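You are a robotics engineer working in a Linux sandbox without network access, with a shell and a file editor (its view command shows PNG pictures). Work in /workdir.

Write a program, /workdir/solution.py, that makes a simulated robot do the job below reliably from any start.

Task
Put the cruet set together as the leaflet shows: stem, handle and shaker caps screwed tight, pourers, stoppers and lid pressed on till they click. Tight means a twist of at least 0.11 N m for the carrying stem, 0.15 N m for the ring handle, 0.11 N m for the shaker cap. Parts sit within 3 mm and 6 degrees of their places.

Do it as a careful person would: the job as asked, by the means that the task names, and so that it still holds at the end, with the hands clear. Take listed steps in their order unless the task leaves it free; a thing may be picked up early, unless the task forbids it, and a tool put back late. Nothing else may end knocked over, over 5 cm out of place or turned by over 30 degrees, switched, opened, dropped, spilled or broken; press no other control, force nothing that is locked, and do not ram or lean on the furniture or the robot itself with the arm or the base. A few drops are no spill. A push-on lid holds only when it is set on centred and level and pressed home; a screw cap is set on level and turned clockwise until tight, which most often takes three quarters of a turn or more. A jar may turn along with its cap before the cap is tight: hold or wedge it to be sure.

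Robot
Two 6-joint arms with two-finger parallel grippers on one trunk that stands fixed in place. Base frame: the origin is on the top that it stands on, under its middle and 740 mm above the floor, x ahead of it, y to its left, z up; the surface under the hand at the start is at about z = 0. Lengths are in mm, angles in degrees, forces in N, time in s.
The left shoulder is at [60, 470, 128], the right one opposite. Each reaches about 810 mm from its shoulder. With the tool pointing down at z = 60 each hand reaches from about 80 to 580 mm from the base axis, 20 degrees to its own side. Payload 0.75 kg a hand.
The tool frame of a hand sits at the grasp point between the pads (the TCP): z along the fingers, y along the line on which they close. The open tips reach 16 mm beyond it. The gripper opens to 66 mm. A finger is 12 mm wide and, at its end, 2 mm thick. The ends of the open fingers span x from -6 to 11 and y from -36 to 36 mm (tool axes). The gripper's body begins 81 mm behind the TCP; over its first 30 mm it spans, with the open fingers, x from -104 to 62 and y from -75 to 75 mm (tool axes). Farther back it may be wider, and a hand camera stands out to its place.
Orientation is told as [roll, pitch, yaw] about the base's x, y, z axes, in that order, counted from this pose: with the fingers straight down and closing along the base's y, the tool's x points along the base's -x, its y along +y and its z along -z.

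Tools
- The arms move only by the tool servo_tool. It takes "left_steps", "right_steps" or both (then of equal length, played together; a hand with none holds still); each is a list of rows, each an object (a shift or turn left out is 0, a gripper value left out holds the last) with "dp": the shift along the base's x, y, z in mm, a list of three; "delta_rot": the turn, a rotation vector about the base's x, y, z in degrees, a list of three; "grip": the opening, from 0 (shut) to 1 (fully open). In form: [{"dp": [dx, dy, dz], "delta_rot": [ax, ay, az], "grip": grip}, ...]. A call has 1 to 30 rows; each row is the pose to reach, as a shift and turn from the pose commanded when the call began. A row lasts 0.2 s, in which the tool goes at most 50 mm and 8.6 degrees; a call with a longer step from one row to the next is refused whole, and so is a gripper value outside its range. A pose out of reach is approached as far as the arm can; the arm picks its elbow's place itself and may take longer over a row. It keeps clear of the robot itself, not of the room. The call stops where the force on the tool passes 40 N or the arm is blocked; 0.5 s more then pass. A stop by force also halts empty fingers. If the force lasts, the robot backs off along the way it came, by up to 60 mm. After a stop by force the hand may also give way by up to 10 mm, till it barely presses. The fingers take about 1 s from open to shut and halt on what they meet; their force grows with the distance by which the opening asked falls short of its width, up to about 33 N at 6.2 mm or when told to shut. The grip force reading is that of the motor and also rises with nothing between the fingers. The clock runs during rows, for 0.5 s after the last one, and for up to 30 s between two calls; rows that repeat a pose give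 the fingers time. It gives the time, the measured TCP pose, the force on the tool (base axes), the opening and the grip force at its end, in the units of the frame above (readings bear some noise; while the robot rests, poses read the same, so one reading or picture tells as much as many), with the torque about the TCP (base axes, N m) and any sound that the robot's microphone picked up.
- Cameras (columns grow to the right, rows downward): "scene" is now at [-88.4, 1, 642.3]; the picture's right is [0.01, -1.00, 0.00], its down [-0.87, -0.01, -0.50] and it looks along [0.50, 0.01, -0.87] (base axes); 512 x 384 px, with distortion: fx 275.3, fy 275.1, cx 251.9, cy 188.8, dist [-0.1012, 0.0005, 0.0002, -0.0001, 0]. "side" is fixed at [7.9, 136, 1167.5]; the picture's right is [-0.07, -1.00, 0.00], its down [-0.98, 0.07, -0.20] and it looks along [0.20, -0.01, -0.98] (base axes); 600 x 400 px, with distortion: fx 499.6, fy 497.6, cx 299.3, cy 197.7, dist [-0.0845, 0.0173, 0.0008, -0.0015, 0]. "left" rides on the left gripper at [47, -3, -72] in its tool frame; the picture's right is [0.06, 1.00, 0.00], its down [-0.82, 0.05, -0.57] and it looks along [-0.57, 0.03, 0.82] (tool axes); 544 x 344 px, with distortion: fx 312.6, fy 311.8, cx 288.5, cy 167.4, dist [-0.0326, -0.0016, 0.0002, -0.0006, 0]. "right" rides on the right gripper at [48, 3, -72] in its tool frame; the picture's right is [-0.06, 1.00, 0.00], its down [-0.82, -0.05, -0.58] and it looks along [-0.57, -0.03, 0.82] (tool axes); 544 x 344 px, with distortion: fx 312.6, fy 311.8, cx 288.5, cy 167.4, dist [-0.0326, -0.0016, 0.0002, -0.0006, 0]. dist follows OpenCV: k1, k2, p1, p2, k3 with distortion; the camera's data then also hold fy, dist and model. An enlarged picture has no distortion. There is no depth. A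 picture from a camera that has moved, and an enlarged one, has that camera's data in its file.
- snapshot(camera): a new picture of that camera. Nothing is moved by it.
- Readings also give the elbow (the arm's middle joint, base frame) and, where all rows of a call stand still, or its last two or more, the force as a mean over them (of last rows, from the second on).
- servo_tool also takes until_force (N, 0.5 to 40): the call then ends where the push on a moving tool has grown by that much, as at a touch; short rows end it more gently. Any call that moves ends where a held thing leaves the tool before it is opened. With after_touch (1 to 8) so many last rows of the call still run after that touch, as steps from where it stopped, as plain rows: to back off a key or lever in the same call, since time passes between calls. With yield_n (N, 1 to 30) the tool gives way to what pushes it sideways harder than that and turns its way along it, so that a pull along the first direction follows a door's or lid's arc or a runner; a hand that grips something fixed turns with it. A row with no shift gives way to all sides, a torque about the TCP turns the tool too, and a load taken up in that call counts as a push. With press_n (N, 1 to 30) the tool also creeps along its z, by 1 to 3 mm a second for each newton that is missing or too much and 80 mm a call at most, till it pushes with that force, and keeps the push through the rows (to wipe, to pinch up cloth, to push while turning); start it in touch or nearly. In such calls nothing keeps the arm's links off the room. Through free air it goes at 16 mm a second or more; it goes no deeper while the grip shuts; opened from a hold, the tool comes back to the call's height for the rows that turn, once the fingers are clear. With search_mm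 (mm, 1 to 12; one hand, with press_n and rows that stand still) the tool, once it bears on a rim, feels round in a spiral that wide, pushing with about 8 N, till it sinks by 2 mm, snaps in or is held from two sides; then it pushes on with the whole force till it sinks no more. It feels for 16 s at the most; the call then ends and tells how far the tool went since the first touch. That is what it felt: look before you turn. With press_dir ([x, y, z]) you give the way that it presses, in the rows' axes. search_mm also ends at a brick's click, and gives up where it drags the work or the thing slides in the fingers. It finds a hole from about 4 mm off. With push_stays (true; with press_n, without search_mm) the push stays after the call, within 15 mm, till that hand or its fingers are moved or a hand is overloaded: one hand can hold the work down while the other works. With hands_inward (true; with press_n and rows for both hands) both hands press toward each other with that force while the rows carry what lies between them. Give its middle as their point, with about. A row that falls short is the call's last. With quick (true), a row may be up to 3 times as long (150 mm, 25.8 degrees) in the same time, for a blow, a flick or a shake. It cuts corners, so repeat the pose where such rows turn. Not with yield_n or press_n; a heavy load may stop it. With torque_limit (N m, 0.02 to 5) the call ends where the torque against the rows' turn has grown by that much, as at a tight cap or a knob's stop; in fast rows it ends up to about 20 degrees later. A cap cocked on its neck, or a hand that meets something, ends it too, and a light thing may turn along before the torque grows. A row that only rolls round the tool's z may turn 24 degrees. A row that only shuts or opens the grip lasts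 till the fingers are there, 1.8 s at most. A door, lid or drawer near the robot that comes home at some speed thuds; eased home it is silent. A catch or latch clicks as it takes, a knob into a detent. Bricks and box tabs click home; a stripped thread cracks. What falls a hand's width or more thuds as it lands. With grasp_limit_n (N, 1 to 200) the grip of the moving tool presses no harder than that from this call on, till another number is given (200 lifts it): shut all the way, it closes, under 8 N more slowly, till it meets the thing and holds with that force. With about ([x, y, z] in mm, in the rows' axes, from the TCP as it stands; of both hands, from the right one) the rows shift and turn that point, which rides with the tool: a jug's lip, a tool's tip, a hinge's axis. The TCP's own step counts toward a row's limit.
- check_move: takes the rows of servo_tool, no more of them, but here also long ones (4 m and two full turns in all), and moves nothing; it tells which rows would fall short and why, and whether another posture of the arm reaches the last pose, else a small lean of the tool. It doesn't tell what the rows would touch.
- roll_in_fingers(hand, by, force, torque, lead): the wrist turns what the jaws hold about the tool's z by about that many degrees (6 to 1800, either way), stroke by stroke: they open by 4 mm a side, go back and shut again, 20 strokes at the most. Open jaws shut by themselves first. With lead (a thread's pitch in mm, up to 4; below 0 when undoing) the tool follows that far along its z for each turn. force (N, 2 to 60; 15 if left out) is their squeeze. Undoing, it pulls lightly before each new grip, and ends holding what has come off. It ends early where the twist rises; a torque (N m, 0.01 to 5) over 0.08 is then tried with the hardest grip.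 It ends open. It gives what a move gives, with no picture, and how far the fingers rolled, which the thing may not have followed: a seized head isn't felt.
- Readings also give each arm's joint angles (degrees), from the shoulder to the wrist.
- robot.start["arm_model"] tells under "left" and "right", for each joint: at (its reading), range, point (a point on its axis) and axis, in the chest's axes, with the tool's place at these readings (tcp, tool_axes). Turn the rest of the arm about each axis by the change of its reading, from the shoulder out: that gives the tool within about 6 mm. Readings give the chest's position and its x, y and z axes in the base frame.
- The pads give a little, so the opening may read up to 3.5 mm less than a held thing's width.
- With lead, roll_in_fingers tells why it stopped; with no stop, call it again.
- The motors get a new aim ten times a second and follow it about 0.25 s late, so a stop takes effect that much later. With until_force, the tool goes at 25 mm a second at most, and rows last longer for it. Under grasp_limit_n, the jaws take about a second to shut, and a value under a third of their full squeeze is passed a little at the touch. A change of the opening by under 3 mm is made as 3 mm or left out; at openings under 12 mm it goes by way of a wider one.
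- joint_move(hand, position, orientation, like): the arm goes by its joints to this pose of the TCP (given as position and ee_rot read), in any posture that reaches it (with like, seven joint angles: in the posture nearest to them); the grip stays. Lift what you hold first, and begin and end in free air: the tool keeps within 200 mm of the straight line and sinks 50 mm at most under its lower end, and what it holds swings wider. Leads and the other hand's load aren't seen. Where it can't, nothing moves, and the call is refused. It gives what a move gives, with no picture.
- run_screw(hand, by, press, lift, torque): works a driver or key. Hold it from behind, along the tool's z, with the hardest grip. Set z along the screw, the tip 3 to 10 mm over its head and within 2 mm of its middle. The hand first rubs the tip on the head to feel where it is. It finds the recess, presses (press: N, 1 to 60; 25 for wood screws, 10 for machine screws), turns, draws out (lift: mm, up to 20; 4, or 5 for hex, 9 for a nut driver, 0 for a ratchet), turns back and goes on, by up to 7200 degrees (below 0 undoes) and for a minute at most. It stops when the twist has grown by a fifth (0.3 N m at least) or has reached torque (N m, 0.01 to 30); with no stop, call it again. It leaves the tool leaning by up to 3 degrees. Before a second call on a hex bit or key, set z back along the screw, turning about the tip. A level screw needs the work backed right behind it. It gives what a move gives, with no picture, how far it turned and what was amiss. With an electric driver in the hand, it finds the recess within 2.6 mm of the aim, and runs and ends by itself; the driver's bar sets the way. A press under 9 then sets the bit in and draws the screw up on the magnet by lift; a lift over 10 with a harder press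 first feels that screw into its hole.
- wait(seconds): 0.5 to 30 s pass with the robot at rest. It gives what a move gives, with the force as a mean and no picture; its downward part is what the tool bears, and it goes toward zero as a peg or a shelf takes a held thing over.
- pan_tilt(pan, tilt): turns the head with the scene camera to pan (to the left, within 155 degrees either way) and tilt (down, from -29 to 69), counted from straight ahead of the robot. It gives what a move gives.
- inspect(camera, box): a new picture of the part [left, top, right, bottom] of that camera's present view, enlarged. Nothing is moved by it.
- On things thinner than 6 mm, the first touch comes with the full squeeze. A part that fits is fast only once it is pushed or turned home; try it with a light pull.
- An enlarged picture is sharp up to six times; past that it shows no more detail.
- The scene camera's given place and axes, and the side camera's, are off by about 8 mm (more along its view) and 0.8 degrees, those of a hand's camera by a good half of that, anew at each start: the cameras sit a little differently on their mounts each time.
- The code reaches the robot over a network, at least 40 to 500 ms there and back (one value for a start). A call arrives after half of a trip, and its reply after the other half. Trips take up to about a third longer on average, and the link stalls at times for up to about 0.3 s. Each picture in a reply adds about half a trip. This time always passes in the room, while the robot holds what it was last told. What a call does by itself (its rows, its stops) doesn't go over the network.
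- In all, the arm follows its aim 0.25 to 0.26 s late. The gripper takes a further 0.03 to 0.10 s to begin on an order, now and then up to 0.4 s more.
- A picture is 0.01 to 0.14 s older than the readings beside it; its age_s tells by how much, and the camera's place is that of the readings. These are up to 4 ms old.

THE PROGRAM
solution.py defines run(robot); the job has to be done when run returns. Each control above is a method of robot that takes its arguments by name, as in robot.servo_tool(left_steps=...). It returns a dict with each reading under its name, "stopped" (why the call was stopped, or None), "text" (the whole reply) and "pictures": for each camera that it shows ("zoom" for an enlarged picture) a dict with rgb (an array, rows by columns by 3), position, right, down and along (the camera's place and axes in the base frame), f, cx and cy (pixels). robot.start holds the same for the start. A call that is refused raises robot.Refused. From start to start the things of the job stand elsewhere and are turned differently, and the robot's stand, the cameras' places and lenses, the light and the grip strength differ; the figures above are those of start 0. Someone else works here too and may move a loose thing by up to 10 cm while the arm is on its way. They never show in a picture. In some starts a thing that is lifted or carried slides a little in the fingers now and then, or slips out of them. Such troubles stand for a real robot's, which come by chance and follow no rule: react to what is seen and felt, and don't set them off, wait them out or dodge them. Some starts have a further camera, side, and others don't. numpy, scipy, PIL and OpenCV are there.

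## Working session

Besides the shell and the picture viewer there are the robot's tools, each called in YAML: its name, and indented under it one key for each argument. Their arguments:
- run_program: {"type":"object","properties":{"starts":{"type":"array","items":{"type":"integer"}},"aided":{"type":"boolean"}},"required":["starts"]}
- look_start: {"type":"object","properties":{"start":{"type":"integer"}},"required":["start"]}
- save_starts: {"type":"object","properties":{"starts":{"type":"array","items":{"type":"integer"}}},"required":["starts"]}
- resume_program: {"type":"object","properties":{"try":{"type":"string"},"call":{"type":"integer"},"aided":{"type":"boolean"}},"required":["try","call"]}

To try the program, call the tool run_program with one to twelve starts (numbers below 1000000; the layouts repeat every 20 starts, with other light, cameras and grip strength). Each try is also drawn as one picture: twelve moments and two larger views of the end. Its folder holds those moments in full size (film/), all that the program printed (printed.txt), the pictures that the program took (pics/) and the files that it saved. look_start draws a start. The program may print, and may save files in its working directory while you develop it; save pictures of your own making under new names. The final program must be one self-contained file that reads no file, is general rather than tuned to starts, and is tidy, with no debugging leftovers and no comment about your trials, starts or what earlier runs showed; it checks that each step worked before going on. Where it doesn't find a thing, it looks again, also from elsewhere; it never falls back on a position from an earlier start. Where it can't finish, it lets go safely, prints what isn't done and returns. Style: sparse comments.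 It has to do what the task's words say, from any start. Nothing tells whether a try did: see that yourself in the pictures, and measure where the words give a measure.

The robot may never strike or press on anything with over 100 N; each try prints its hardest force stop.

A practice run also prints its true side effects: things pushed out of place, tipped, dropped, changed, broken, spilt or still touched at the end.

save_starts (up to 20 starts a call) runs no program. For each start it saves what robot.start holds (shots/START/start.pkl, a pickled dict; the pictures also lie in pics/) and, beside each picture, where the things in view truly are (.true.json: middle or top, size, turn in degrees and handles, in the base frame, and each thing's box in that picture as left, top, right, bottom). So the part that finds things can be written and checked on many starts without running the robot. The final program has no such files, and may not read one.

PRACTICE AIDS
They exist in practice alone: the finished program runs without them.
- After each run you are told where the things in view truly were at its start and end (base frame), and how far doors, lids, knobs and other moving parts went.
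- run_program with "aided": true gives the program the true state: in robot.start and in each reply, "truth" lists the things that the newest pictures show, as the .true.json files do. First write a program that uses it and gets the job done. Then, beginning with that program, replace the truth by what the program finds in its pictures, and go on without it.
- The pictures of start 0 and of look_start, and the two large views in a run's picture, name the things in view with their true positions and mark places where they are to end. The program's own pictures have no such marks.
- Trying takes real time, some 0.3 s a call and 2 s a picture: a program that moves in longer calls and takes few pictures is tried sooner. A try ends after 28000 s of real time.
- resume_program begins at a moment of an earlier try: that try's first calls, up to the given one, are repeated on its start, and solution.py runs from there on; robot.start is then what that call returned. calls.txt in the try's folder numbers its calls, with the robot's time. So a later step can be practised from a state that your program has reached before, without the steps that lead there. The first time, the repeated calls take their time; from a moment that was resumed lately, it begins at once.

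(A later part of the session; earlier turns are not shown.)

```bash
cd /workdir; grep -v "^#" runs/018_start43/trace.txt | cut -c1-260 | tail -50; echo ......; grep -A1 "^#" runs/018_start43/trace.txt | tail -50 | cut -c1-250
```

```text
   fit 4 BLOCK call 16 share 0.94 n 391 moved [ 0.3  -0.59  0.54 -0.15  0.28 -0.01] at [174.13  15.13   0.54]
   fit 5 BLOCK call 18 share 0.93 n 367 moved [ 0.82 -0.11 -0.09 -0.3   0.06  0.08] at [174.83  16.46  -0.09]
   fit 6 BLOCK call 20 share 0.93 n 343 moved [ 0.98  0.78 -0.26 -0.19 -0.2   0.07] at [174.93  17.31  -0.26]
   fit 7 BLOCK call 26 share 0.94 n 401 moved [-0.45  2.56  1.91  0.88 -0.24 -4.26] at [173.33  19.37   1.91]
   fit 8 BLOCK call 28 share 0.94 n 392 moved [-2.09 -0.56 -0.15 -0.14  0.02 -0.04] at [166.3   14.8   -0.15]
   fit 9 BLOCK call 30 share 0.92 n 353 moved [-0.25  1.24 -0.06  0.21  0.16  0.14] at [171.54  17.07  -0.06]
   fit 10 BLOCK call 32 share 0.94 n 392 moved [ 0.37  1.5   1.04  0.15 -0.27 -0.06] at [172.64  17.44   1.04]
   fit 11 BLOCK call 34 share 0.89 n 393 moved [ 0.96 -0.09 -0.34  0.56 -0.27 -0.09] at [172.08  15.06  -0.34]
PLACE pot 0.0 ('left', array([ 95. , 186.5,  64.4, -90. ,   0. ,   0. ]), array([138.02,  13.08,  73.4 , -89.37,   0.  ,   0.  ]))
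   fit 12 POT call 39 share 0.84 n 250 moved [ 2.35 -0.69 -0.2  -0.17  0.26 -0.04] at [ 97.35 187.31   3.8 ]
   fit 13 POT call 45 share 0.81 n 180 moved [ 0.08  0.68  0.43 -0.32 -0.04  0.  ] at [ 97.4  187.01   4.15]
   fit 14 POT call 47 share 0.71 n 177 moved [-0.17 -0.26 -0.27 -0.08  0.1   0.02] at [ 96.8  193.27  41.2 ]
   fit 15 BLOCK call 49 share 0.81 n 146 moved [-0.12 -0.82 -0.04 -0.25  0.16 -0.17] at [170.88  14.12  -0.04]
   fit 16 POT call 50 share 0.75 n 178 moved [ 0.19  0.16  0.29 -0.06 -0.19 -0.  ] at [136.34  16.19  58.41]
   peck 0 [0. 0.] [ 0.1   0.14 21.15] mouth 22.0 <pot 136,14 z34-104 y-89 t0>
   fit 17 POT call 56 share 0.74 n 174 moved [-0.06 -0.07  0.16 -0.21  0.14 -0.01] at [137.14  17.69  38.43]
   peck 1 [0. 0.] [ 0.24 -0.73 21.92] mouth 22.0 <pot 136,13 z34-105 y-89 t0>
   fit 18 POT call 62 share 0.74 n 177 moved [ 0.01  0.07  0.05  0.09 -0.02  0.  ] at [136.96  16.87  39.27]
   peck 2 [ 0.06 -0.63] [ 0.25 -0.65 21.96] mouth 22.0 <pot 135,13 z34-105 y-89 t0>
   fit 19 POT call 67 share 0.73 n 174 moved [ 0.01  0.05  0.07  0.    0.02 -0.  ] at [137.18  16.3   40.39]
   peck 3 [0.55 0.71] [ 0.41  0.51 16.61] mouth 22.0 <pot 136,14 z29-99 y-89 t1>
   seated [0.27 0.63 0.7 ] [0. 0. 1.] <pot 136,14 z13-83 y-89 t1>
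   fit 20 POT call 76 share 0.71 n 277 moved [-0.36 -0.95 -0.99 -0.09  0.27 -0.19] at [137.83  13.6   12.76]
   placed [138.08  13.75  12.76] off seat [ 0.16 -0.16 -0.3 ] <pot 136,14 z13-83 y-89 t0> <block 169,15 z0-46 y-89 t0>
CHECKPOINT pot call 77
PLACE lid 0.026413082581431838 ('right', array([  96.46, -171.34,   31.4 ,  -13.  ,    0.  ,    0.  ]), array([137.01,  14.81, 101.66, 135.43,   0.  ,   0.  ]))
   fit 21 LID call 81 share 0.52 n 229 moved [-0.8   0.79  0.53 -0.05 -0.16  0.08] at [  94.2  -170.21    4.53]
   fit 22 LID call 87 share 0.62 n 208 moved [-0.61  0.44  1.22  0.51  1.33  0.03] at [  93.51 -169.32    5.66]
   fit 23 LID call 89 share 0.66 n 206 moved [ 0.15 -0.08 -0.16  0.08 -0.21 -0.  ] at [  93.16 -175.85   43.46]
   fit 24 POT call 92 share 0.78 n 136 moved [ 0.07  1.17 -0.37  0.16 -0.19 -0.65] at [138.15  14.93  12.39]
   fit 25 LID call 93 share 0.56 n 221 moved [-0.16  0.36 -0.66  1.28  1.08 -0.01] at [141.19  11.4  104.69]
   peck 0 [0. 0.] [0.02 0.78 4.61] mouth 8.5 <lid 136,16 z76-96 y59 t1>
   seated [0.03 1.24 4.11] [ 0.   -0.01  1.  ] <lid 136,16 z76-95 y59 t1>
   fit 26 LID call 105 share 0.45 n 296 moved [ 0.55 -1.58 -0.43  0.11 -0.09  0.7 ] at [138.52  14.41  77.56]
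   placed [138.5   14.27  77.56] off seat [ 0.56 -0.49  3.68] <lid 136,15 z76-95 y58 t0> <pot 136,15 z13-83 y-90 t0>
CHECKPOINT lid call 106
PRESS lid 0.0 ('left', array([142.  ,  14.27, 112.96,  -0.  ,   0.  ,   0.  ]))
   fit 27 LID call 110 share 0.42 n 259 moved [ 0.09  1.26 -0.15 -0.06  0.01 -0.29] at [138.59  15.53  77.41]
   press 5 [-0.35  0.4  -0.66  0.09  0.06 -0.07] [0.3, 2.0, 5.9]  <lid 136,15 z76-95 y58 t0>
   press 10 [-0.35  0.4  -0.86  0.09  0.06 -0.08] [0.4, -0.3, 10.6]  <lid 136,15 z76-95 y58 t0>
     TEXT heard: snap
   press 15 [-0.48 -0.51 -1.65 -0.01 -0.04 -0.18] [0.3, -2.6, 15.4]  <lid 136,15 z75-94 y58 t0>
   press 20 [-0.67 -0.02 -1.74  0.19 -0.14 -0.18] [-0.1, 4.1, 16.1]  <lid 135,15 z75-94 y58 t0>
   press 25 [-0.77 -0.12 -1.74  0.19 -0.14 -0.18] [-0.1, 1.6, 20.1]  <lid 135,15 z75-94 y58 t0>
   press 30 [-0.77 -0.12 -1.74  0.19 -0.14 -0.18] [0.3, 1.1, 25.4]  <lid 135,15 z75-94 y58 t0>
   press 35 [-0.78 -0.43 -1.82  0.09 -0.24 -0.18] [-0.6, 1.7, 29.1]  <lid 135,15 z75-94 y58 t0>
   press 40 [-0.98 -0.25 -1.79  0.2  -0.44 -0.38] [-1.1, 6.6, 30.5]  <lid 135,15 z75-94 y58 t0>
   press 45 [-1.19 -0.45 -2.09  0.1  -0.44 -0.39] [-1.0, 4.9, 35.8]  <lid 135,15 z75-94 y58 t1>
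   fit 28 LID call 137 share 0.43 n 263 moved [-0.35 -0.04 -0.4  -0.12  0.07  3.38] at [138.24  15.5   77.01]
   pressed off seat [0.31 0.78 3.13] <lid 136,15 z75-94 y58 t0>
......
   fit 23 LID call 89 share 0.66 n 206 moved [ 0.15 -0.08 -0.16  0.08 -0.21 -0.  ] at [  93.16 -175.85   43.46]
#90 t=165.3 servo_tool right n=18 [[54.5, 211.5, 78.4], [3.1, -14.5, 55.1]]  -> p=[144.2, 41.2, 146.7] r=[0.0, -12.7, 38.4] F=[-2.3, -12.2, -2.2] M=[-0.13, -0.05, -0.15] w=31.9 g=29.2 
#91 t=169.7 servo_tool right n=18 [[-12.7, -26.3, -16.7], [-13.5, -2.0, 92.1]]  -> p=[136.5, 15.2, 132.5] r=[-0.3, -1.3, 130.7] F=[-1.0, -12.8, -2.7] M=[0.09, 0.05, -0.12] w=31.9 g=29.3 
   fit 24 POT call 92 share 0.78 n 136 moved [ 0.07  1.17 -0.37  0.16 -0.19 -0.65] at [138.15  14.93  12.39]
--
#94 t=172.3 servo_tool right n=5 [[-0.5, 1.6, -19.8], [-1.3, -1.1, -0.0]]  -> p=[136.0, 19.4, 116.9] r=[-0.7, -0.1, 130.9] F=[0.4, 0.4, 3.3] M=[-0.1, -0.03, -0.02] w=31.9 g=28.7 
#95 t=174.0 servo_tool right n=5 [[-2.5, -0.5, -2.6], [-0.1, -0.2, 0.4]]  -> p=[132.5, 19.1, 112.2] r=[-0.9, 0.2, 131.4] F=[1.9, 4.2, 3.4] M=[-0.09, 0.1, 0.09] w=31.9 g=29.0 
#96 t=175.7 servo_tool right n=5 [[0.5, -0.2, 1.2], [-0.0, 0.1, -0.1]]  -> p=[132.3, 19.0, 113.1] r=[-0.8, 0.2, 131.4] F=[1.7, 4.1, 2.4] M=[-0.12, -0.04, 0.09] w=31.9 g=29.3 
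#97 t=177.5 servo_tool right n=5 [[0.5, -0.1, 0.5], [0.0, 0.1, -0.1]]  -> p=[133.4, 17.8, 112.8] r=[-0.6, 0.3, 131.2] F=[0.7, 3.4, 1.8] M=[-0.11, -0.05, 0.02] w=31.9 g=29.2 
#98 t=179.2 servo_tool right n=5 [[-0.1, 0.6, 0.7], [0.1, 0.0, 0.1]]  -> p=[133.6, 19.3, 114.9] r=[-0.7, 0.1, 131.3] F=[0.4, 1.2, 2.3] M=[-0.11, -0.05, -0.08] w=31.9 g=28.7 
#99 t=181.0 servo_tool right n=5 [[0.0, 0.2, -11.0], [-0.0, -0.0, -0.0]]  -> p=[133.2, 19.5, 106.1] r=[-0.9, -0.1, 131.3] F=[0.5, 1.9, 5.4] M=[-0.14, -0.01, -0.08] w=31.9 g=28.8 
   peck 0 [0. 0.] [0.02 0.78 4.61] mouth 8.5 <lid 136,16 z76-96 y59 t1>
#101 t=182.6 servo_tool right n=3 [[0.0, 0.1, -3.5], [-0.0, -0.0, -0.0]]  -> p=[133.2, 19.9, 105.6] r=[-1.0, -0.2, 131.4] F=[0.1, 3.5, 8.5] M=[-0.25, 0.03, -0.07] w=31.9 g=29.1 
   seated [0.03 1.24 4.11] [ 0.   -0.01  1.  ] <lid 136,16 z76-95 y59 t1>
#103 t=184.1 servo_tool right n=1 [0.7]  -> p=[133.3, 19.7, 103.2] r=[-0.9, -0.1, 131.4] F=[0.9, 1.0, 2.8] M=[-0.1, 0.02, 0.01] w=45.0 g=0.1 
#104 t=185.7 servo_tool right n=4 [[-0.1, 0.4, 30.3], [0.4, 0.0, 0.1]]  -> p=[133.2, 17.3, 120.2] r=[0.2, 0.9, 131.4] F=[-0.4, -3.9, -4.9] M=[0.09, -0.04, -0.14] w=45.0 g=0.1 
   fit 26 LID call 105 share 0.45 n 296 moved [ 0.55 -1.58 -0.43  0.11 -0.09  0.7 ] at [138.52  14.41  77.56]
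--
#107 t=193.0 servo_tool right n=29 [[120.9, -560.4, 108.4], [2.6, 1.5, -155.8]]  -> p=[248.6, -537.0, 240.4] r=[-0.1, -0.7, -23.7] F=[-3.4, 2.1, -4.9] M=[0.04, -0.13, 0.12] w=45.0 g=0.1 
#108 t=197.2 servo_tool left n=17 [[-106.6, -516.8, -100.7], [1.3, 2.8, -19.5]]  -> p=[142.8, 22.0, 136.3] r=[0.7, 2.7, 3.5] F=[-1.2, 9.7, -1.8] M=[-0.08, -0.11, -0.03] w=43.7 g=0.0 
#109 t=198.4 servo_tool left n=1 [0.8]  -> p=[141.5, 20.9, 135.9] r=[0.9, 2.5, 3.2] F=[-1.2, 9.8, -1.7] M=[-0.12, 0.08, 0.03] w=53.6 g=0.0 
   fit 27 LID call 110 share 0.42 n 259 moved [ 0.09  1.26 -0.15 -0.06  0.01 -0.29] at [138.59  15.53  77.41]
#111 t=200.4 servo_tool left n=1 [0.0]  -> p=[141.8, 20.8, 136.1] r=[0.9, 2.4, 3.2] F=[-0.7, 6.8, -2.2] M=[-0.07, 0.03, -0.1] w=0.0 g=21.9 
#112 t=202.1 servo_tool left n=5 [[0.2, 0.9, -17.2], [0.0, -0.0, 0.1]]  -> p=[142.1, 19.8, 123.2] r=[0.4, 2.5, 3.4] F=[0.4, -1.0, 2.8] M=[0.12, -0.07, -0.04] w=0.0 g=22.3 
#113 t=203.8 servo_tool left n=5 [[-1.4, -0.0, -3.5], [0.2, -0.0, -0.2]]  -> p=[142.4, 19.2, 119.4] r=[0.3, 2.4, 3.4] F=[0.3, 1.8, 2.5] M=[0.04, 0.0, 0.01] w=0.0 g=21.8 
#114 t=205.6 servo_tool left n=5 [[-1.3, 0.4, -0.0], [0.2, 0.0, -0.1]]  -> p=[140.7, 19.2, 118.0] r=[0.5, 2.5, 3.2] F=[1.2, -0.5, 3.2] M=[0.07, 0.08, 0.01] w=0.0 g=22.5 
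#115 t=206.9 servo_tool left n=3 [[0.0, -0.1, -5.0], [0.0, -0.0, 0.0]]  -> p=[140.4, 20.0, 113.9] r=[0.6, 2.5, 3.3] F=[0.7, -2.0, 3.9] M=[0.15, 0.06, 0.04] w=0.0 g=22.0 
#116 t=208.3 servo_tool left n=3 [[0.0, 1.2, -4.6], [0.6, 0.0, -0.0]]  -> p=[140.2, 20.2, 113.7] r=[0.7, 2.5, 3.2] F=[0.3, 2.0, 5.9] M=[0.06, 0.0, 0.08] w=0.0 g=21.8 
   press 5 [-0.35  0.4  -0.66  0.09  0.06 -0.07] [0.3, 2.0, 5.9]  <lid 136,15 z76-95 y58 t0>
#118 t=209.9 servo_tool left n=3 [[0.0, 1.3, -4.6], [0.6, 0.0, -0.0]]  -> p=[140.2, 20.2, 113.5] r=[0.7, 2.5, 3.2] F=[0.4, -0.3, 10.6] M=[0.07, 0.05, 0.07] w=0.0 g=21.8 
   press 10 [-0.35  0.4  -0.86  0.09  0.06 -0.08] [0.4, -0.3, 10.6]  <lid 136,15 z76-95 y58 t0>
#120 t=211.6 servo_tool left n=3 [[0.0, 1.3, -4.6], [0.6, 0.0, -0.0]]  -> p=[140.1, 19.3, 112.7] r=[0.6, 2.4, 3.1] F=[0.3, -2.6, 15.4] M=[0.1, 0.06, 0.06] w=0.0 g=22.8 
     TEXT heard: snap
--
#122 t=213.3 servo_tool left n=3 [[0.0, 1.4, -4.6], [0.6, 0.0, -0.0]]  -> p=[139.9, 19.8, 112.6] r=[0.8, 2.3, 3.1] F=[-0.1, 4.1, 16.1] M=[-0.13, -0.02, -0.04] w=0.0 g=22.2 
   press 20 [-0.67 -0.02 -1.74  0.19 -0.14 -0.18] [-0.1, 4.1, 16.1]  <lid 135,15 z75-94 y58 t0>
#124 t=215.0 servo_tool left n=3 [[0.0, 1.4, -4.5], [0.6, 0.0, -0.0]]  -> p=[139.8, 19.7, 112.6] r=[0.8, 2.3, 3.1] F=[-0.1, 1.6, 20.1] M=[-0.16, 0.05, -0.05] w=0.0 g=22.0 
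   press 25 [-0.77 -0.12 -1.74  0.19 -0.14 -0.18] [-0.1, 1.6, 20.1]  <lid 135,15 z75-94 y58 t0>
#126 t=216.7 servo_tool left n=3 [[-0.0, 1.4, -4.5], [0.6, 0.0, -0.0]]  -> p=[139.8, 19.7, 112.6] r=[0.8, 2.3, 3.1] F=[0.3, 1.1, 25.4] M=[0.04, 0.14, -0.13] w=0.0 g=21.8 
   press 30 [-0.77 -0.12 -1.74  0.19 -0.14 -0.18] [0.3, 1.1, 25.4]  <lid 135,15 z75-94 y58 t0>
#128 t=218.3 servo_tool left n=3 [[-0.0, 1.5, -4.5], [0.6, 0.0, -0.0]]  -> p=[139.8, 19.4, 112.5] r=[0.7, 2.2, 3.1] F=[-0.6, 1.7, 29.1] M=[0.1, 0.16, -0.12] w=0.0 g=22.1 
   press 35 [-0.78 -0.43 -1.82  0.09 -0.24 -0.18] [-0.6, 1.7, 29.1]  <lid 135,15 z75-94 y58 t0>
#130 t=220.0 servo_tool left n=3 [[-0.0, 1.5, -4.5], [0.6, 0.0, -0.0]]  -> p=[139.6, 19.6, 112.5] r=[0.8, 2.0, 2.9] F=[-1.1, 6.6, 30.5] M=[-0.14, 0.18, -0.11] w=0.0 g=22.5 
   press 40 [-0.98 -0.25 -1.79  0.2  -0.44 -0.38] [-1.1, 6.6, 30.5]  <lid 135,15 z75-94 y58 t0>
#132 t=221.7 servo_tool left n=3 [[-0.0, 1.6, -4.4], [0.6, 0.0, -0.0]]  -> p=[139.4, 19.4, 112.2] r=[0.7, 2.0, 2.9] F=[-1.0, 4.9, 35.8] M=[-0.12, 0.11, -0.05] w=0.0 g=22.0 
   press 45 [-1.19 -0.45 -2.09  0.1  -0.44 -0.39] [-1.0, 4.9, 35.8]  <lid 135,15 z75-94 y58 t1>
#134 t=223.4 servo_tool left n=3 [[-0.1, -12.6, 40.7], [-5.8, -0.4, 0.2]]  -> p=[139.5, 19.3, 112.6] r=[0.7, 2.1, 3.0] F=[0.9, -3.4, 5.9] M=[0.15, -0.06, -0.07] w=0.0 g=21.9 
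#135 t=225.1 servo_tool left n=5 [[-0.2, 0.3, 25.0], [-0.0, 0.0, -0.2]]  -> p=[138.5, 21.1, 127.7] r=[2.0, 2.5, 3.0] F=[0.3, 1.6, -4.6] M=[-0.12, -0.08, -0.07] w=0.0 g=21.7 
#136 t=226.9 servo_tool left n=1 [0.8]  -> p=[138.4, 20.9, 128.8] r=[2.1, 2.5, 2.9] F=[-1.0, 1.6, -3.1] M=[-0.08, -0.04, -0.03] w=53.6 g=0.1 
   fit 28 LID call 137 share 0.43 n 263 moved [-0.35 -0.04 -0.4  -0.12  0.07  3.38] at [138.24  15.5   77.01]
```

```bash
cd /workdir; grep -v "^#" runs/018_start103/trace.txt | cut -c1-200 | tail -130
```

```text
   fit 1 BLOCK call 9 share 0.92 n 361 moved [-6.97  5.68  0.02  0.14  2.49  2.28] at [162.03  20.68   0.02]
   fit 2 BLOCK call 11 share 0.88 n 438 moved [-1.84 -2.04  0.79 -0.06  0.32 -0.06] at [171.18  15.56   0.79]
   fit 3 BLOCK call 13 share 0.91 n 348 moved [-1.61 -0.77 -0.26 -0.33  0.15 -0.  ] at [173.38  13.92  -0.26]
   fit 4 BLOCK call 16 share 0.95 n 390 moved [ 0.59 -0.42 -0.03  0.14 -0.25  0.24] at [175.89  16.03  -0.03]
   fit 5 BLOCK call 18 share 0.93 n 362 moved [-0.11  0.91 -0.35 -0.01  0.22 -0.01] at [175.    17.23  -0.35]
   fit 6 BLOCK call 20 share 0.93 n 352 moved [-0.44  0.18 -0.14 -0.22 -0.13 -0.04] at [174.84  17.04  -0.14]
   fit 7 BLOCK call 26 share 0.95 n 379 moved [-3.31  3.16  1.23  0.93 -0.07 -3.5 ] at [172.04  19.99   1.23]
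   fit 8 BLOCK call 28 share 0.94 n 390 moved [-1.91 -0.78  0.26 -0.06 -0.09 -0.02] at [167.66  14.48   0.26]
   fit 9 BLOCK call 30 share 0.92 n 339 moved [-1.02  0.61  0.16 -0.    0.21  0.19] at [171.95  16.36   0.16]
   fit 10 BLOCK call 32 share 0.93 n 395 moved [ 0.37  2.02  1.01  0.29 -0.06  0.09] at [175.14  18.22   1.01]
   fit 11 BLOCK call 34 share 0.90 n 385 moved [ 0.29 -0.45 -0.17  0.43 -0.17 -0.06] at [174.48  14.92  -0.17]
   fit 12 BLOCK call 36 share 0.91 n 391 moved [-0.03 -0.07 -0.37  0.2   0.06  0.  ] at [173.75  15.04  -0.37]
PLACE stem 0.0 ('left', array([ 268.7 ,  189.25,   68.4 , -150.  ,    0.  ,    0.  ]), array([211.13,  15.01,  99.4 ,   0.11,   0.  ,   0.  ]))
   fit 13 STEM call 42 share 0.67 n 241 moved [ 5.13 -0.22 -0.35 -0.21 -0.05 -0.04] at [275.13 189.78   3.65]
   fit 14 STEM call 51 share 0.55 n 61 moved [ 1.58  0.69  0.48  0.25 -0.41 -0.03] at [276.63 189.64   4.05]
   fit 15 STEM call 53 share 0.89 n 56 moved [-1.28 -1.24 -0.68 -0.57 -0.15  0.02] at [272.22 193.43  38.24]
   fit 16 BLOCK call 56 share 0.94 n 177 moved [-0.18  1.73 -0.07  0.07  0.12 -0.  ] at [173.45  16.67  -0.07]
   fit 17 STEM call 57 share 0.72 n 56 moved [ 0.03 -0.07  0.02 -0.03 -0.06  0.01] at [211.06  18.21  68.72]
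   peck 0 [0. 0.] [0.84 0.05 4.46] mouth 11.0 <stem 205,16 z39-169 y60 t0>
   seated [ 0.84 -0.06  4.37] [-0.  0.  1.] <stem 205,16 z39-169 y60 t0>
   fit 18 STEM call 67 share 0.67 n 237 moved [-0.39  0.31  0.11  0.05  0.44 -0.12] at [209.97  16.94  39.33]
   placed [210.18  16.98  39.33] off seat [0.66 0.28 4.48] <stem 205,16 z39-169 y60 t0> <block 169,15 z0-46 y-89 t0>
CHECKPOINT stem call 68
SCREW stem left [array([  78., -222.]), array([223., -77.])]
   fit 19 STEM call 71 share 0.71 n 221 moved [-1.63 -0.61  0.22 -0.18  0.42  0.  ] at [208.55  16.36  39.56]
   stroke 299 299 twist 0.09 [ 0.37  0.43 -2.18]  <stem 205,16 z38-168 y124 t0> <block 169,15 z0-46 y-89 t0>
   stroke 300 599 twist 0.1 [-0.17  3.46 -0.88]  <stem 205,19 z37-167 y-175 t0> <block 169,18 z0-46 y-89 t0>
   stroke 299 898 twist 0.14 [-0.2   1.13 -0.68]  <stem 205,19 z37-167 y-115 t0> <block 169,18 z0-46 y-88 t0>
   stroke 299 1198 twist 0.13 [-1.17  2.5  -1.52]  <stem 205,21 z36-166 y-55 t0> <block 169,20 z0-46 y-88 t0>
   stroke 192 1389 twist 0.13 [-0.7   3.86  0.33]  <stem 205,21 z35-165 y114 t0> <block 169,20 z0-46 y-88 t0>
   stroke 11 1400 twist 0.17 [1.66 2.83 0.25]  <stem 205,21 z35-165 y103 t0> <block 169,20 z0-46 y-88 t0>
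   stroke 11 1411 twist 0.16 [2.2  2.46 0.19]  <stem 205,21 z35-165 y92 t0> <block 169,20 z0-46 y-88 t0>
   stroke 11 1422 twist 0.16 [2.63 1.99 0.2 ]  <stem 205,21 z35-165 y81 t0> <block 169,20 z0-46 y-88 t0>
   stroke 11 1433 twist 0.26 [2.86 1.39 0.09]  <stem 205,21 z35-165 y71 t0> <block 169,20 z0-46 y-88 t0>
   stroke 11 1444 twist 0.32 [2.81 0.83 0.09]  <stem 205,21 z35-165 y62 t0> <block 169,20 z0-46 y-88 t0>
   stroke 11 1455 twist 0.28 [2.06 0.12 0.07]  <stem 205,21 z35-165 y62 t0> <block 169,20 z0-46 y-88 t0>
CHECKPOINT tight_stem call 130
   fit 20 BLOCK call 133 share 0.91 n 255 moved [ 0.03  2.55  0.01 -0.27  0.05  1.32] at [173.56  19.18  -0.13]
PLACE ring 6.986597068717828 ('right', array([ 269.98, -171.32,   24.97,  -88.  ,    0.  ,  -10.  ]), array([209.87,  19.78, 180.45,  61.43,   0.  , -10.  ]))
   fit 21 RING call 138 share 0.73 n 164 moved [ 2.27 -1.56 -0.5  -0.02  0.11 -0.23] at [ 272.27 -173.56    3.5 ]
   fit 22 RING call 147 share 0.82 n 120 moved [-0.23  0.74  0.94 -0.34  0.54 -0.03] at [ 272.64 -172.49    4.12]
   fit 23 RING call 149 share 0.78 n 116 moved [ 0.14  0.19  0.35 -0.56 -0.11 -0.02] at [ 268.79 -178.43   38.96]
   fit 24 STEM call 152 share 0.53 n 235 moved [-0.4  -2.14 -0.82  0.18 -0.08  5.24] at [209.8   18.23  38.66]
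   fit 25 RING call 153 share 0.58 n 119 moved [-0.23 -0.3   0.27  3.67 -1.84 -0.19] at [210.81  17.56 191.28]
   peck 0 [0. 0.] [0.14 0.39 3.6 ] mouth 10.0 <ring 206,21 z159-219 y68 t0>
   seated [0.09 0.48 3.57] [-0.   -0.01  1.  ] <ring 206,21 z159-219 y69 t0>
   fit 26 RING call 162 share 0.67 n 155 moved [ 0.73  0.49 -1.2  -0.11 -0.31  6.36] at [210.46  18.81 161.03]
   placed [210.39  18.71 161.03] off seat [0.75 0.87 2.37] <ring 206,21 z159-219 y68 t0> <stem 206,21 z35-165 y62 t0>
CHECKPOINT ring call 163
SCREW ring left [array([  78., -222.]), array([0, 0])]
   fit 27 RING call 168 share 0.70 n 145 moved [-0.45  3.46  0.3   0.26  0.59  0.56] at [209.94  22.17 161.33]
   stroke 289 289 twist 0.1 [ 3.47  1.91 -1.4 ]  <ring 208,23 z158-218 y140 t0> <block 172,21 z0-46 y-87 t0>
   stroke 161 449 twist 0.15 [ 1.78 -1.01 -1.86]  <ring 208,23 z158-218 y-20 t0> <block 172,21 z0-46 y-87 t0>
   stroke 11 461 twist 0.14 [ 1.78 -0.82 -1.94]  <ring 208,23 z158-218 y-32 t0> <block 172,21 z0-46 y-87 t0>
   stroke 9 469 twist 0.14 [ 1.53 -0.97 -1.91]  <ring 208,23 z158-218 y-40 t0> <block 172,21 z0-46 y-87 t0>
   stroke 11 481 twist 0.15 [ 0.24 -0.13 -2.38]  <ring 208,23 z158-218 y-52 t0> <block 172,21 z0-46 y-87 t0>
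   stroke 12 492 twist 0.17 [ 0.31 -0.03 -2.48]  <ring 208,23 z158-218 y-63 t0> <block 172,21 z0-46 y-87 t0>
   stroke 11 504 twist 0.13 [ 0.24 -0.05 -2.49]  <ring 208,23 z158-218 y-75 t0> <block 172,21 z0-46 y-87 t0>
   stroke 11 515 twist 0.2 [ 0.22 -0.14 -2.49]  <ring 208,23 z158-218 y-86 t0> <block 172,21 z0-46 y-87 t0>
   stroke 12 527 twist 0.16 [ 0.21 -0.19 -2.59]  <ring 208,23 z158-218 y-98 t0> <block 172,21 z0-46 y-87 t0>
   stroke 12 539 twist 0.15 [ 0.05 -0.11 -2.6 ]  <ring 208,23 z158-218 y-109 t0> <block 172,21 z0-46 y-87 t0>
   stroke 12 550 twist 0.14 [-0.03 -0.32 -2.68]  <ring 208,23 z158-217 y-121 t0> <block 172,21 z0-46 y-87 t0>
   stroke 11 562 twist 0.13 [ 0.08 -0.31 -2.68]  <ring 208,23 z158-217 y-132 t0> <block 172,21 z0-46 y-87 t0>
   stroke 12 573 twist 0.2 [-0.03 -0.24 -2.79]  <ring 208,23 z158-217 y-144 t0> <block 172,21 z0-46 y-87 t0>
   stroke 11 585 twist 0.16 [-0.08 -0.27 -2.78]  <ring 208,23 z158-217 y-155 t0> <block 172,21 z0-46 y-87 t0>
   stroke 12 596 twist 0.13 [-0.07 -0.24 -2.78]  <ring 208,23 z158-217 y-167 t0> <block 172,21 z0-46 y-87 t0>
   stroke 11 608 twist 0.15 [-0.2  -0.41 -3.19]  <ring 208,23 z157-217 y-178 t0> <block 172,21 z0-46 y-87 t0>
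   stroke 12 619 twist 0.15 [-0.23 -0.09 -3.19]  <ring 208,23 z157-217 y170 t0> <block 172,21 z0-46 y-87 t0>
   stroke 11 631 twist 0.15 [-0.39 -0.01 -3.19]  <ring 208,23 z157-217 y159 t0> <block 172,21 z0-46 y-87 t0>
   stroke 11 642 twist 0.13 [-0.36 -0.12 -3.29]  <ring 208,23 z157-217 y147 t0> <block 172,21 z0-46 y-87 t0>
   stroke 7 649 twist 0.14 [-0.2   0.1  -3.29]  <ring 208,23 z157-217 y140 t0> <block 172,21 z0-46 y-87 t0>
   stroke 12 661 twist 0.17 [-0.5   0.7  -0.88]  <ring 208,23 z157-217 y129 t0> <block 172,21 z0-46 y-87 t0>
   stroke 11 672 twist 0.14 [-0.49  0.75 -0.9 ]  <ring 208,23 z157-217 y117 t0> <block 172,21 z0-46 y-87 t0>
   stroke 12 684 twist 0.13 [-0.42  0.79 -0.8 ]  <ring 208,23 z157-217 y106 t0> <block 172,21 z0-46 y-87 t0>
   stroke 12 695 twist 0.11 [-0.3   0.87 -0.79]  <ring 208,23 z157-217 y94 t0> <block 172,21 z0-46 y-87 t0>
   stroke 11 707 twist 0.16 [ 0.06  0.68 -0.89]  <ring 208,23 z157-217 y83 t0> <block 172,21 z0-46 y-87 t0>
   stroke 12 719 twist 0.15 [-0.04  0.61 -1.02]  <ring 208,23 z157-217 y71 t0> <block 172,21 z0-46 y-87 t0>
   stroke 12 730 twist 0.15 [ 0.08  0.6  -1.1 ]  <ring 208,23 z157-217 y60 t0> <block 172,21 z0-46 y-87 t0>
   stroke 11 741 twist 0.17 [ 0.22  0.5  -1.2 ]  <ring 208,23 z157-217 y48 t0> <block 172,21 z0-46 y-87 t0>
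   stroke 12 753 twist 0.19 [ 0.37  0.34 -1.19]  <ring 208,23 z157-217 y37 t0> <block 172,21 z0-46 y-87 t0>
   stroke 11 764 twist 0.16 [ 0.15  0.15 -1.19]  <ring 208,23 z157-217 y25 t0> <block 172,21 z0-46 y-87 t0>
   stroke 12 776 twist 0.13 [ 0.08  0.17 -1.19]  <ring 208,23 z157-217 y14 t0> <block 172,21 z0-46 y-87 t0>
   stroke 11 787 twist 0.13 [ 0.14  0.06 -1.4 ]  <ring 208,23 z157-217 y2 t0> <block 172,21 z0-46 y-87 t0>
   stroke 11 799 twist 0.16 [ 0.13  0.01 -1.39]  <ring 208,23 z157-217 y-9 t0> <block 172,21 z0-46 y-87 t0>
   stroke 12 810 twist 0.15 [ 0.25  0.26 -1.58]  <ring 208,23 z157-217 y-20 t0> <block 172,21 z0-46 y-87 t0>
   stroke 11 822 twist 0.17 [ 0.1  -0.   -1.57]  <ring 208,23 z157-217 y-32 t0> <block 172,21 z0-46 y-87 t0>
   stroke 7 829 twist 0.15 [ 0.06  0.03 -1.67]  <ring 208,23 z157-217 y-39 t0> <block 172,21 z0-46 y-87 t0>
   stroke 12 841 twist 0.14 [-0.64  1.13 -1.29]  <ring 208,23 z157-217 y-51 t0> <block 172,21 z0-46 y-87 t0>
   stroke 11 852 twist 0.16 [-0.53  1.19 -1.29]  <ring 208,23 z157-217 y-62 t0> <block 172,21 z0-46 y-87 t0>
   stroke 12 864 twist 0.16 [-0.19  1.27 -1.29]  <ring 208,23 z157-217 y-74 t0> <block 172,21 z0-46 y-87 t0>
   stroke 12 875 twist 0.12 [-0.01  1.28 -1.39]  <ring 208,23 z157-217 y-85 t0> <block 172,21 z0-46 y-87 t0>
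   stroke 11 887 twist 0.14 [ 0.22  1.28 -1.4 ]  <ring 208,23 z157-217 y-96 t0> <block 172,21 z0-46 y-87 t0>
   stroke 12 898 twist 0.14 [ 0.49  1.21 -1.4 ]  <ring 208,23 z157-217 y-108 t0> <block 172,21 z0-46 y-87 t0>
   stroke 11 910 twist 0.15 [ 0.72  1.09 -1.49]  <ring 208,23 z157-217 y-119 t0> <block 172,21 z0-46 y-87 t0>
   stroke 12 921 twist 0.17 [ 0.9   0.84 -1.51]  <ring 208,23 z157-216 y-131 t0> <block 172,21 z0-46 y-87 t0>
   stroke 12 933 twist 0.13 [ 1.04  0.67 -1.6 ]  <ring 208,23 z157-216 y-142 t0> <block 172,21 z0-46 y-87 t0>
   stroke 11 944 twist 0.16 [ 1.15  0.47 -1.6 ]  <ring 208,23 z157-216 y-153 t0> <block 172,21 z0-46 y-87 t0>
   stroke 11 955 twist 0.13 [ 1.23  0.23 -1.6 ]  <ring 208,23 z157-216 y-165 t0> <block 172,21 z0-46 y-87 t0>
   stroke 11 967 twist 0.15 [ 1.24 -0.   -1.61]  <ring 208,23 z157-216 y-176 t0> <block 172,21 z0-46 y-87 t0>
   stroke 11 978 twist 0.13 [ 1.35  0.02 -1.79]  <ring 208,23 z156-216 y173 t0> <block 172,21 z0-46 y-87 t0>
   stroke 11 989 twist 0.12 [ 1.23 -0.53 -1.79]  <ring 208,23 z156-216 y162 t0> <block 172,21 z0-46 y-87 t0>
   stroke 11 1001 twist 0.15 [ 1.13 -0.67 -1.87]  <ring 208,23 z156-216 y150 t0> <block 172,21 z0-46 y-87 t0>
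   stroke 9 1009 twist 0.13 [ 0.96 -0.88 -1.87]  <ring 208,23 z156-216 y142 t0> <block 172,21 z0-46 y-87 t0>
   stroke 12 1021 twist 0.14 [ 0.12 -0.58 -1.39]  <ring 208,23 z156-216 y130 t0> <block 172,21 z0-46 y-87 t0>
   stroke 12 1033 twist 0.14 [ 0.26 -0.27 -1.31]  <ring 208,23 z156-216 y118 t0> <block 172,21 z0-46 y-87 t0>
   stroke 12 1044 twist 0.13 [ 0.03 -0.42 -1.31]  <ring 208,23 z156-216 y107 t0> <block 172,21 z0-46 y-87 t0>
   stroke 12 1056 twist 0.16 [-0.17 -0.69 -1.38]  <ring 208,23 z156-216 y95 t0> <block 172,21 z0-46 y-87 t0>
   stroke 11 1067 twist 0.15 [-0.1  -0.58 -1.4 ]  <ring 208,23 z156-216 y84 t0> <block 172,21 z0-46 y-87 t0>
   stroke 11 1079 twist 0.12 [-0.23 -0.54 -1.52]  <ring 208,23 z156-216 y72 t0> <block 172,21 z0-46 y-87 t0>
   stroke 12 1090 twist 0.21 [-0.24 -0.68 -1.62]  <ring 208,23 z156-216 y61 t0> <block 172,21 z0-46 y-87 t0>
   stroke 12 1102 twist 0.17 [-0.42 -0.37 -1.4 ]  <ring 208,23 z156-216 y50 t0> <block 172,21 z0-46 y-87 t0>
   stroke 12 1114 twist 0.2 [-0.49 -0.32 -1.51]  <ring 208,23 z156-216 y38 t0> <block 172,21 z0-46 y-87 t0>
   stroke 11 1125 twist 0.2 [-0.65 -0.59 -1.71]  <ring 208,23 z156-216 y27 t0> <block 172,21 z0-46 y-87 t0>
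   stroke 12 1137 twist 0.15 [-0.94 -0.3  -1.79]  <ring 208,23 z156-216 y15 t0> <block 172,21 z0-46 y-87 t0>
   stroke 12 1148 twist 0.14 [-1.04  0.34 -1.69]  <ring 208,23 z156-216 y3 t0> <block 172,21 z0-46 y-87 t0>
   stroke 12 1160 twist 0.13 [-0.97  0.15 -1.8 ]  <ring 208,23 z156-216 y-8 t0> <block 172,21 z0-46 y-87 t0>
   stroke 12 1172 twist 0.12 [-0.81  0.38 -1.77]  <ring 208,23 z156-216 y-20 t0> <block 172,21 z0-46 y-87 t0>
   stroke 12 1183 twist 0.11 [-0.89  0.53 -1.8 ]  <ring 208,23 z156-216 y-31 t0> <block 172,21 z0-46 y-87 t0>
   stroke 6 1189 twist 0.14 [-0.83  0.39 -2.  ]  <ring 208,23 z156-216 y-37 t0> <block 172,21 z0-46 y-87 t0>
   stroke 12 1201 twist 0.17 [ 0.32  0.33 -0.97]  <ring 208,23 z156-216 y-49 t0> <block 172,21 z0-46 y-87 t0>
CHECKPOINT tight_ring call 342
   fit 28 BLOCK call 345 share 0.87 n 203 moved [ 3.85  3.45 -0.2  -0.   -0.1   0.72] at [177.41  22.62  -0.2 ]
```

```bash
cd /workdir; grep -v "^#" runs/018_start41/trace.txt | cut -c1-220 | tail -42; ls runs/018_start41/fits | tail -5; ls runs/018_start20/fits; cat runs/018_start20/trace.txt | cut -c1-200 | tail; cat mont.py dev.py dimfit.py
```

```text
   fit 1 BLOCK call 9 share 0.95 n 385 moved [-0.75 -8.16  0.96 -0.21  1.53 -3.43] at [277.25 -45.16   0.96]
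   fit 2 BLOCK call 11 share 0.93 n 465 moved [-0.85  1.11  1.25  0.15  0.37 -0.13] at [280.33 -37.88   1.25]
   fit 3 BLOCK call 13 share 0.92 n 344 moved [-2.3   1.61 -0.37  0.15  0.59  0.13] at [278.34 -37.46  -0.37]
   fit 4 BLOCK call 15 share 0.91 n 464 moved [ 0.18  0.46 -0.43 -0.06 -0.29 -0.  ] at [283.28 -36.69  -0.43]
   fit 5 BLOCK call 17 share 0.90 n 384 moved [ 0.96 -0.4   0.15  0.57 -0.45 -0.08] at [283.79 -37.27   0.15]
   fit 6 BLOCK call 19 share 0.94 n 355 moved [1.57 1.11 0.86 0.47 0.02 0.11] at [284.26 -36.11   0.86]
AXIS vinegar pourer [(0.53, 345), (0.45, 165), (0.28, 60), (0.27, 90), (0.26, 150)]
AXIS vinegar stopper [(0.72, 165), (0.7, 180), (0.52, 75), (0.52, 345), (0.49, 0)]
PLACE vinegar cruet 8.64718373020579e-05 ('right', array([ 371.9 , -313.98,   54.4 ,  137.  ,    0.  ,    0.  ]), array([322.63, -99.51,  63.4 , -42.56,   0.  ,   0.  ]))
   fit 7 VINEGAR call 28 share 0.69 n 376 moved [ 5.54 -0.75 -0.49  0.12 -0.1   0.07] at [ 378.54 -315.75    3.51]
   fit 8 VINEGAR call 38 share 0.56 n 227 moved [-0.89  0.9   0.6   0.2   0.1  -0.  ] at [ 378.59 -314.63    4.24]
   fit 9 VINEGAR call 40 share 0.58 n 225 moved [-0.85  0.56 -1.57  0.26  0.4   0.02] at [ 370.34 -317.97   35.89]
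   fit 10 BLOCK call 43 share 0.94 n 111 moved [-2.24 -0.84 -0.34  0.14 -0.03  0.3 ] at [280.64 -37.92  -0.34]
   fit 11 VINEGAR call 44 share 0.69 n 232 moved [-0.52  0.31 -0.11  0.27  0.44 -0.03] at [323.58 -99.02  61.68]
   peck 0 [0. 0.] [-0.4   0.76 16.19] mouth 22.0 <vinegar cruet 316,-98 z28-121 y93 t0>
   seated [-0.3   0.83  0.7 ] [0. 0. 1.] <vinegar cruet 316,-98 z13-105 y93 t0>
   fit 12 VINEGAR call 57 share 0.67 n 363 moved [ 0.03 -0.05  1.36  0.08  0.04 -0.06] at [319.32 -98.38  14.6 ]
   placed [319.45 -98.32  14.6 ] off seat [-0.15  0.84  2.06] <vinegar cruet 316,-99 z13-105 y93 t0> <block 278,-37 z0-46 y-88 t0>
CHECKPOINT vinegar_cruet call 58
PLACE vinegar pourer 0.06551696627864714 ('right', array([ 272.22, -282.24,   27.03,  -13.29,    0.  ,   25.07]), array([309.1 , -96.02, 119.5 , -12.57,   0.  , -65.  ]))
   fit 13 POURER call 61 share 0.56 n 216 moved [-1.07  0.13 -0.98  0.11  0.59  0.69] at [ 247.2  -276.45   15.47]
   fit 14 POURER call 67 share 0.55 n 203 moved [ 0.61 -0.27 -0.28 -0.25  0.6  -1.07] at [ 247.92 -274.24   15.5 ]
   fit 15 POURER call 69 share 0.50 n 203 moved [ 0.03  0.06  0.17  0.03  0.11 -0.01] at [ 242.59 -276.45   54.74]
   fit 16 VINEGAR call 71 share 0.83 n 114 moved [-0.98 -0.36  0.14 -0.15  0.25  0.  ] at [318.47 -98.68  14.74]
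   fit 17 POURER call 72 share 0.51 n 252 moved [ 0.14 -0.1  -0.03  0.18  0.12 -0.06] at [ 319.62 -101.68  128.9 ]
   peck 0 [0. 0.] [-0.23  0.74 10.93] mouth 11.7 <vinegar pourer 313,-97 z105-142 y159 t1>
   fit 18 POURER call 78 share 0.49 n 257 moved [-0.02  0.06 -0.03  0.5   0.58 -0.15] at [ 317.91 -100.07  106.56]
   peck 1 [0. 0.] [ 0.76  1.62 10.81] mouth 11.7 <vinegar pourer 313,-96 z105-142 y158 t1>
   fit 19 POURER call 87 share 0.47 n 255 moved [-0.18  0.33 -0.15  0.88  0.96 -0.23] at [319.84 -99.82 110.54]
   peck 2 [ 0.06 -0.63] [ 0.6   1.59 10.98] mouth 11.7 <vinegar pourer 313,-96 z105-143 y159 t2>
   fit 20 POURER call 94 share 0.50 n 257 moved [ 0.4  -0.44  0.18 -0.77 -0.82  0.19] at [ 319.94 -100.18  109.22]
   peck 3 [0.55 0.71] [-0.03  2.44 10.91] mouth 11.7 <vinegar pourer 313,-95 z105-142 y158 t0>
   fit 21 POURER call 101 share 0.49 n 255 moved [-0.34  0.15 -0.2   0.38  1.12 -0.08] at [319.44 -98.19 110.83]
   peck 4 [-1.09 -0.19] [-1.14  1.24 11.01] mouth 11.7 <vinegar pourer 311,-97 z105-143 y158 t2>
   fit 22 POURER call 107 share 0.47 n 256 moved [-0.07 -0.01  0.23 -1.07 -1.72  0.27] at [317.64 -99.42 108.65]
   peck 5 [ 1.07 -0.68] [ 2.01  0.74 10.9 ] mouth 11.7 <vinegar pourer 315,-97 z105-142 y158 t0>
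   fit 23 POURER call 117 share 0.54 n 257 moved [ 0.37 -0.17 -0.18  0.48  1.56 -0.12] at [321.06 -99.77 108.3 ]
   peck 6 [-0.37  1.37] [ 1.04  3.44 10.87] mouth 11.7 <vinegar pourer 313,-94 z105-143 y158 t1>
   fit 24 POURER call 125 share 0.52 n 255 moved [-0.32  0.14  0.18 -0.74 -1.64  0.17] at [319.56 -96.57 110.97]
   peck 7 [-0.72 -1.38] [-0.13 -0.91 10.92] mouth 11.7 <vinegar pourer 313,-99 z105-142 y159 t0>
022.pkl
023.jpg
023.pkl
024.jpg
024.pkl
#1 t=0.8 joint_move right n=1 []  -> p=[394.6, -469.5, 202.4] r=[-0.1, 1.1, -0.1] F=[0.1, 0.1, 1.6] M=[0.01, -0.11, 0.0] w=66.1 g=0.1 
#2 t=3.0 servo_tool right n=8 [[-145.4, -70.5, 36.1], [-0.1, -1.1, -19.9]]  -> p=[251.4, -539.0, 242.0] r=[-0.2, -0.3, -19.9] F=[4.8, -0.4, 2.5] M=[0.0, -0.13, -0.09] w=66.1 g=0.0 
#3 t=3.8 joint_move left n=1 []  -> p=[308.4, 359.2, 346.3] r=[0.4, 0.8, 0.0] F=[2.8, -2.3, 2.1] M=[-0.04, -0.08, 0.04] w=66.1 g=0.0 
#4 t=6.2 servo_tool left n=9 [[-56.2, 179.9, -107.1], [0.2, -1.0, 20.0]]  -> p=[250.4, 538.3, 242.1] r=[0.1, -0.5, 19.7] F=[4.7, -0.4, 4.5] M=[-0.09, 0.08, 0.06] w=66.1 g=0.1 
#5 t=7.4 servo_tool left n=1 [0.6]  -> p=[249.4, 539.5, 242.2] r=[0.1, -0.4, 20.1] F=[0.9, -2.0, 1.3] M=[0.06, -0.05, 0.04] w=40.0 g=0.1 
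#7 t=8.7 servo_tool left n=1 [0.5]  -> p=[249.0, 539.5, 242.2] r=[0.1, -0.2, 20.0] F=[0.5, -2.4, 0.1] M=[0.1, -0.03, 0.08] w=30.0 g=0.0 
#9 t=10.2 servo_tool left n=1 [0.8]  -> p=[249.4, 539.5, 242.1] r=[-0.2, -0.3, 19.8] F=[3.0, 0.0, 1.6] M=[0.03, 0.12, 0.09] w=52.1 g=0.2 
import sys, cv2, numpy as np
def mont(files, out, cols=2, scale=1.0, label=True):
    ims=[cv2.imread(f) if isinstance(f,str) else f for f in files]
    ims=[cv2.resize(i,None,fx=scale,fy=scale,interpolation=cv2.INTER_CUBIC if scale>1 else cv2.INTER_AREA) for i in ims]
    h=max(i.shape[0] for i in ims); w=max(i.shape[1] for i in ims)
    rows=(len(ims)+cols-1)//cols
    M=np.zeros((rows*h,cols*w,3),np.uint8)
    for k,i in enumerate(ims):
        r,c=divmod(k,cols)
        i=i.copy()
        if label and isinstance(files[k],str):
            p=files[k].split('/')
            t=(p[-3][-8:]+'/' if len(p)>2 else '')+p[-1][:-4]
            cv2.putText(i,t,(2,12),cv2.FONT_HERSHEY_SIMPLEX,0.4,(0,0,0),3);cv2.putText(i,t,(2,12),cv2.FONT_HERSHEY_SIMPLEX,0.4,(0,255,255),1)
        M[r*h:r*h+i.shape[0],c*w:c*w+i.shape[1]]=i
    cv2.imwrite(out,M)
if __name__=='__main__':
    mont(sys.argv[4:],sys.argv[1],int(sys.argv[2]),float(sys.argv[3]))
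import pickle, json, os, sys
from mont import mont
def load_src(*names):
    code=''.join(open(f'/workdir/src/{n}.py').read() for n in names)
    g={}
    exec(compile(code,'src','exec'),g)
    return g
import cv2, numpy as np
np.set_printoptions(precision=2,suppress=True,linewidth=200)
def ld(path):
    L=pickle.load(open(path,'rb'))
    for p in L:
        if 'rgb' in p: p['rgb']=cv2.imdecode(p['rgb'],1)
    return L
def camframe(p):
    T=np.eye(4); R=np.column_stack([p['right'],p['down'],p['along']]); u,_,vt=np.linalg.svd(R); T[:3,:3]=u@vt; T[:3,3]=p['position']; return T
def draw(view,items,scale=1,others=(),img=None):
    im=cv2.resize(view.rgb[...,::-1],None,fx=scale,fy=scale,interpolation=cv2.INTER_CUBIC).copy() if img is None else img
    for shapes,T,col in items:
        P,uv,n=view.edges(shapes,T,others)
        for u in uv:
            cv2.circle(im,tuple(np.round(((u+0.5)*scale-0.5)*16).astype(int)),14,col,-1,cv2.LINE_AA,4)
    return im
def truth(s):
    T={}
    for cam in ('scene','side','left','right'):
        f=f'/workdir/shots/{s}/pics/000_{cam}.true.json'
        if os.path.exists(f):
            for t in json.load(open(f))['things']:
                if 'size' in t: T[(t['name'],str(t['centre']))]=t
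    return list(T.values())
from dev import *
G=load_src('kin','fit'); globals().update(G)
from scipy.spatial import cKDTree
def dimfit(make, par, obs, free, iters=6, verbose=True, sig=2.0):
    """obs: list of dict(views=[(view,ctx)], T, guess, prior). make(par,ctx)->shapes"""
    par=dict(par); p0=np.array([par[k] for k in free],float)
    for it in range(iters):
        reach=[8,6,4,3,3,3,3,3,3,3][it]
        A=np.eye(len(free))/sig**2; b=-(np.array([par[k] for k in free])-p0)/sig**2
        store=[]; shares=[]
        for o in obs:
            T=o['T']; Jp=[];Jd=[];M=[];W=[]
            for v,ctx in o['views']:
                sh=make(par,ctx); P,uv,n=v.edges(sh,T,o.get('others',()),spacing=3)
                if len(P)<5: continue
                off,tr=v.match(uv,n,reach)
                cols=[]
                for k in free:
                    q=dict(par); q[k]+=0.1
                    P2,uv2,n2=v.edges(make(q,ctx),T,spacing=1.0)
                    P1,uv1,n1=(store_dense if k!=free[0] else v.edges(sh,T,spacing=1.0)); store_dense=(P1,uv1,n1)
                    def dist(Pd,ud,nd):
                        d,i=cKDTree(Pd).query(P); s=np.sign((nd[i]*n).sum(1))
                        return s*((ud[i]-uv)*nd[i]).sum(1)*(d<1.5)
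                    cols.append((dist(P2,uv2,n2)-dist(P1,uv1,n1))/0.1)
                Jd.append(np.array(cols).T); Jp.append((pixel_rates(v,T,P)*n[...,None]).sum(1)); M.append(off); W.append(tr/(1+(off/(0.3*reach))**2)**2*0.3)
                shares.append(np.mean(tr*np.exp(-0.5*(off/1.2)**2)))
            Jp,Jd,M,W=map(np.concatenate,(Jp,Jd,M,W))
            Hpp=Jp.T@(Jp*W[:,None])+o['prior']; Hpd=Jp.T@(Jd*W[:,None]); gp=Jp.T@(W*M)-o['prior']@pose_gap(T,o['guess'])
            K=np.linalg.solve(Hpp,Hpd)
            A+=Jd.T@(Jd*W[:,None])-Hpd.T@K; b+=Jd.T@(W*M)-K.T@gp
            store.append((Hpp,Hpd,gp))
        d=np.linalg.solve(A,b)
        for k,x in zip(free,d): par[k]+=x
        for o,(Hpp,Hpd,gp) in zip(obs,store): o['T']=step_pose(o['T'],np.linalg.solve(Hpp,gp-Hpd@d))
    sd=np.sqrt(np.diag(np.linalg.inv(A)))
    if verbose: print('share %.2f'%np.mean(shares),' '.join(f'{k}={par[k]:.2f}({s:.2f})' for k,s in zip(free,sd)))
    return par
class Wires:
    def __init__(s,segs): s.segs=segs
    def inside(s,p,m): return np.zeros(p.shape[:-1],bool)
    def contour(s,eye,step): return join([line(np.array(a,float),np.array(b,float),step) for a,b in s.segs])
def nominal(L,h):
    C=np.mean([inv(read_pose(p['read'],h))@camframe(p) for p in L if p['cam']==h],0)
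    u,_,vt=np.linalg.svd(C[:3,:3]); C[:3,:3]=u@vt; return C
```

```bash
cd /workdir; python3 mont.py tmp/a.png 2 1.3 runs/018_start41/fits/{013,014,016,018}.jpg; ls runs/018_start20/pics; python3 mont.py tmp/b.png 3 0.9 $(ls runs/018_start20/pics/*.png | tail -3)
```

```text
000_left.json
000_left.png
000_right.json
000_right.png
000_scene.json
000_scene.png
000_side.json
000_side.png
007_zoom.json
007_zoom.png
009_zoom.json
009_zoom.png
011_zoom.json
011_zoom.png
```

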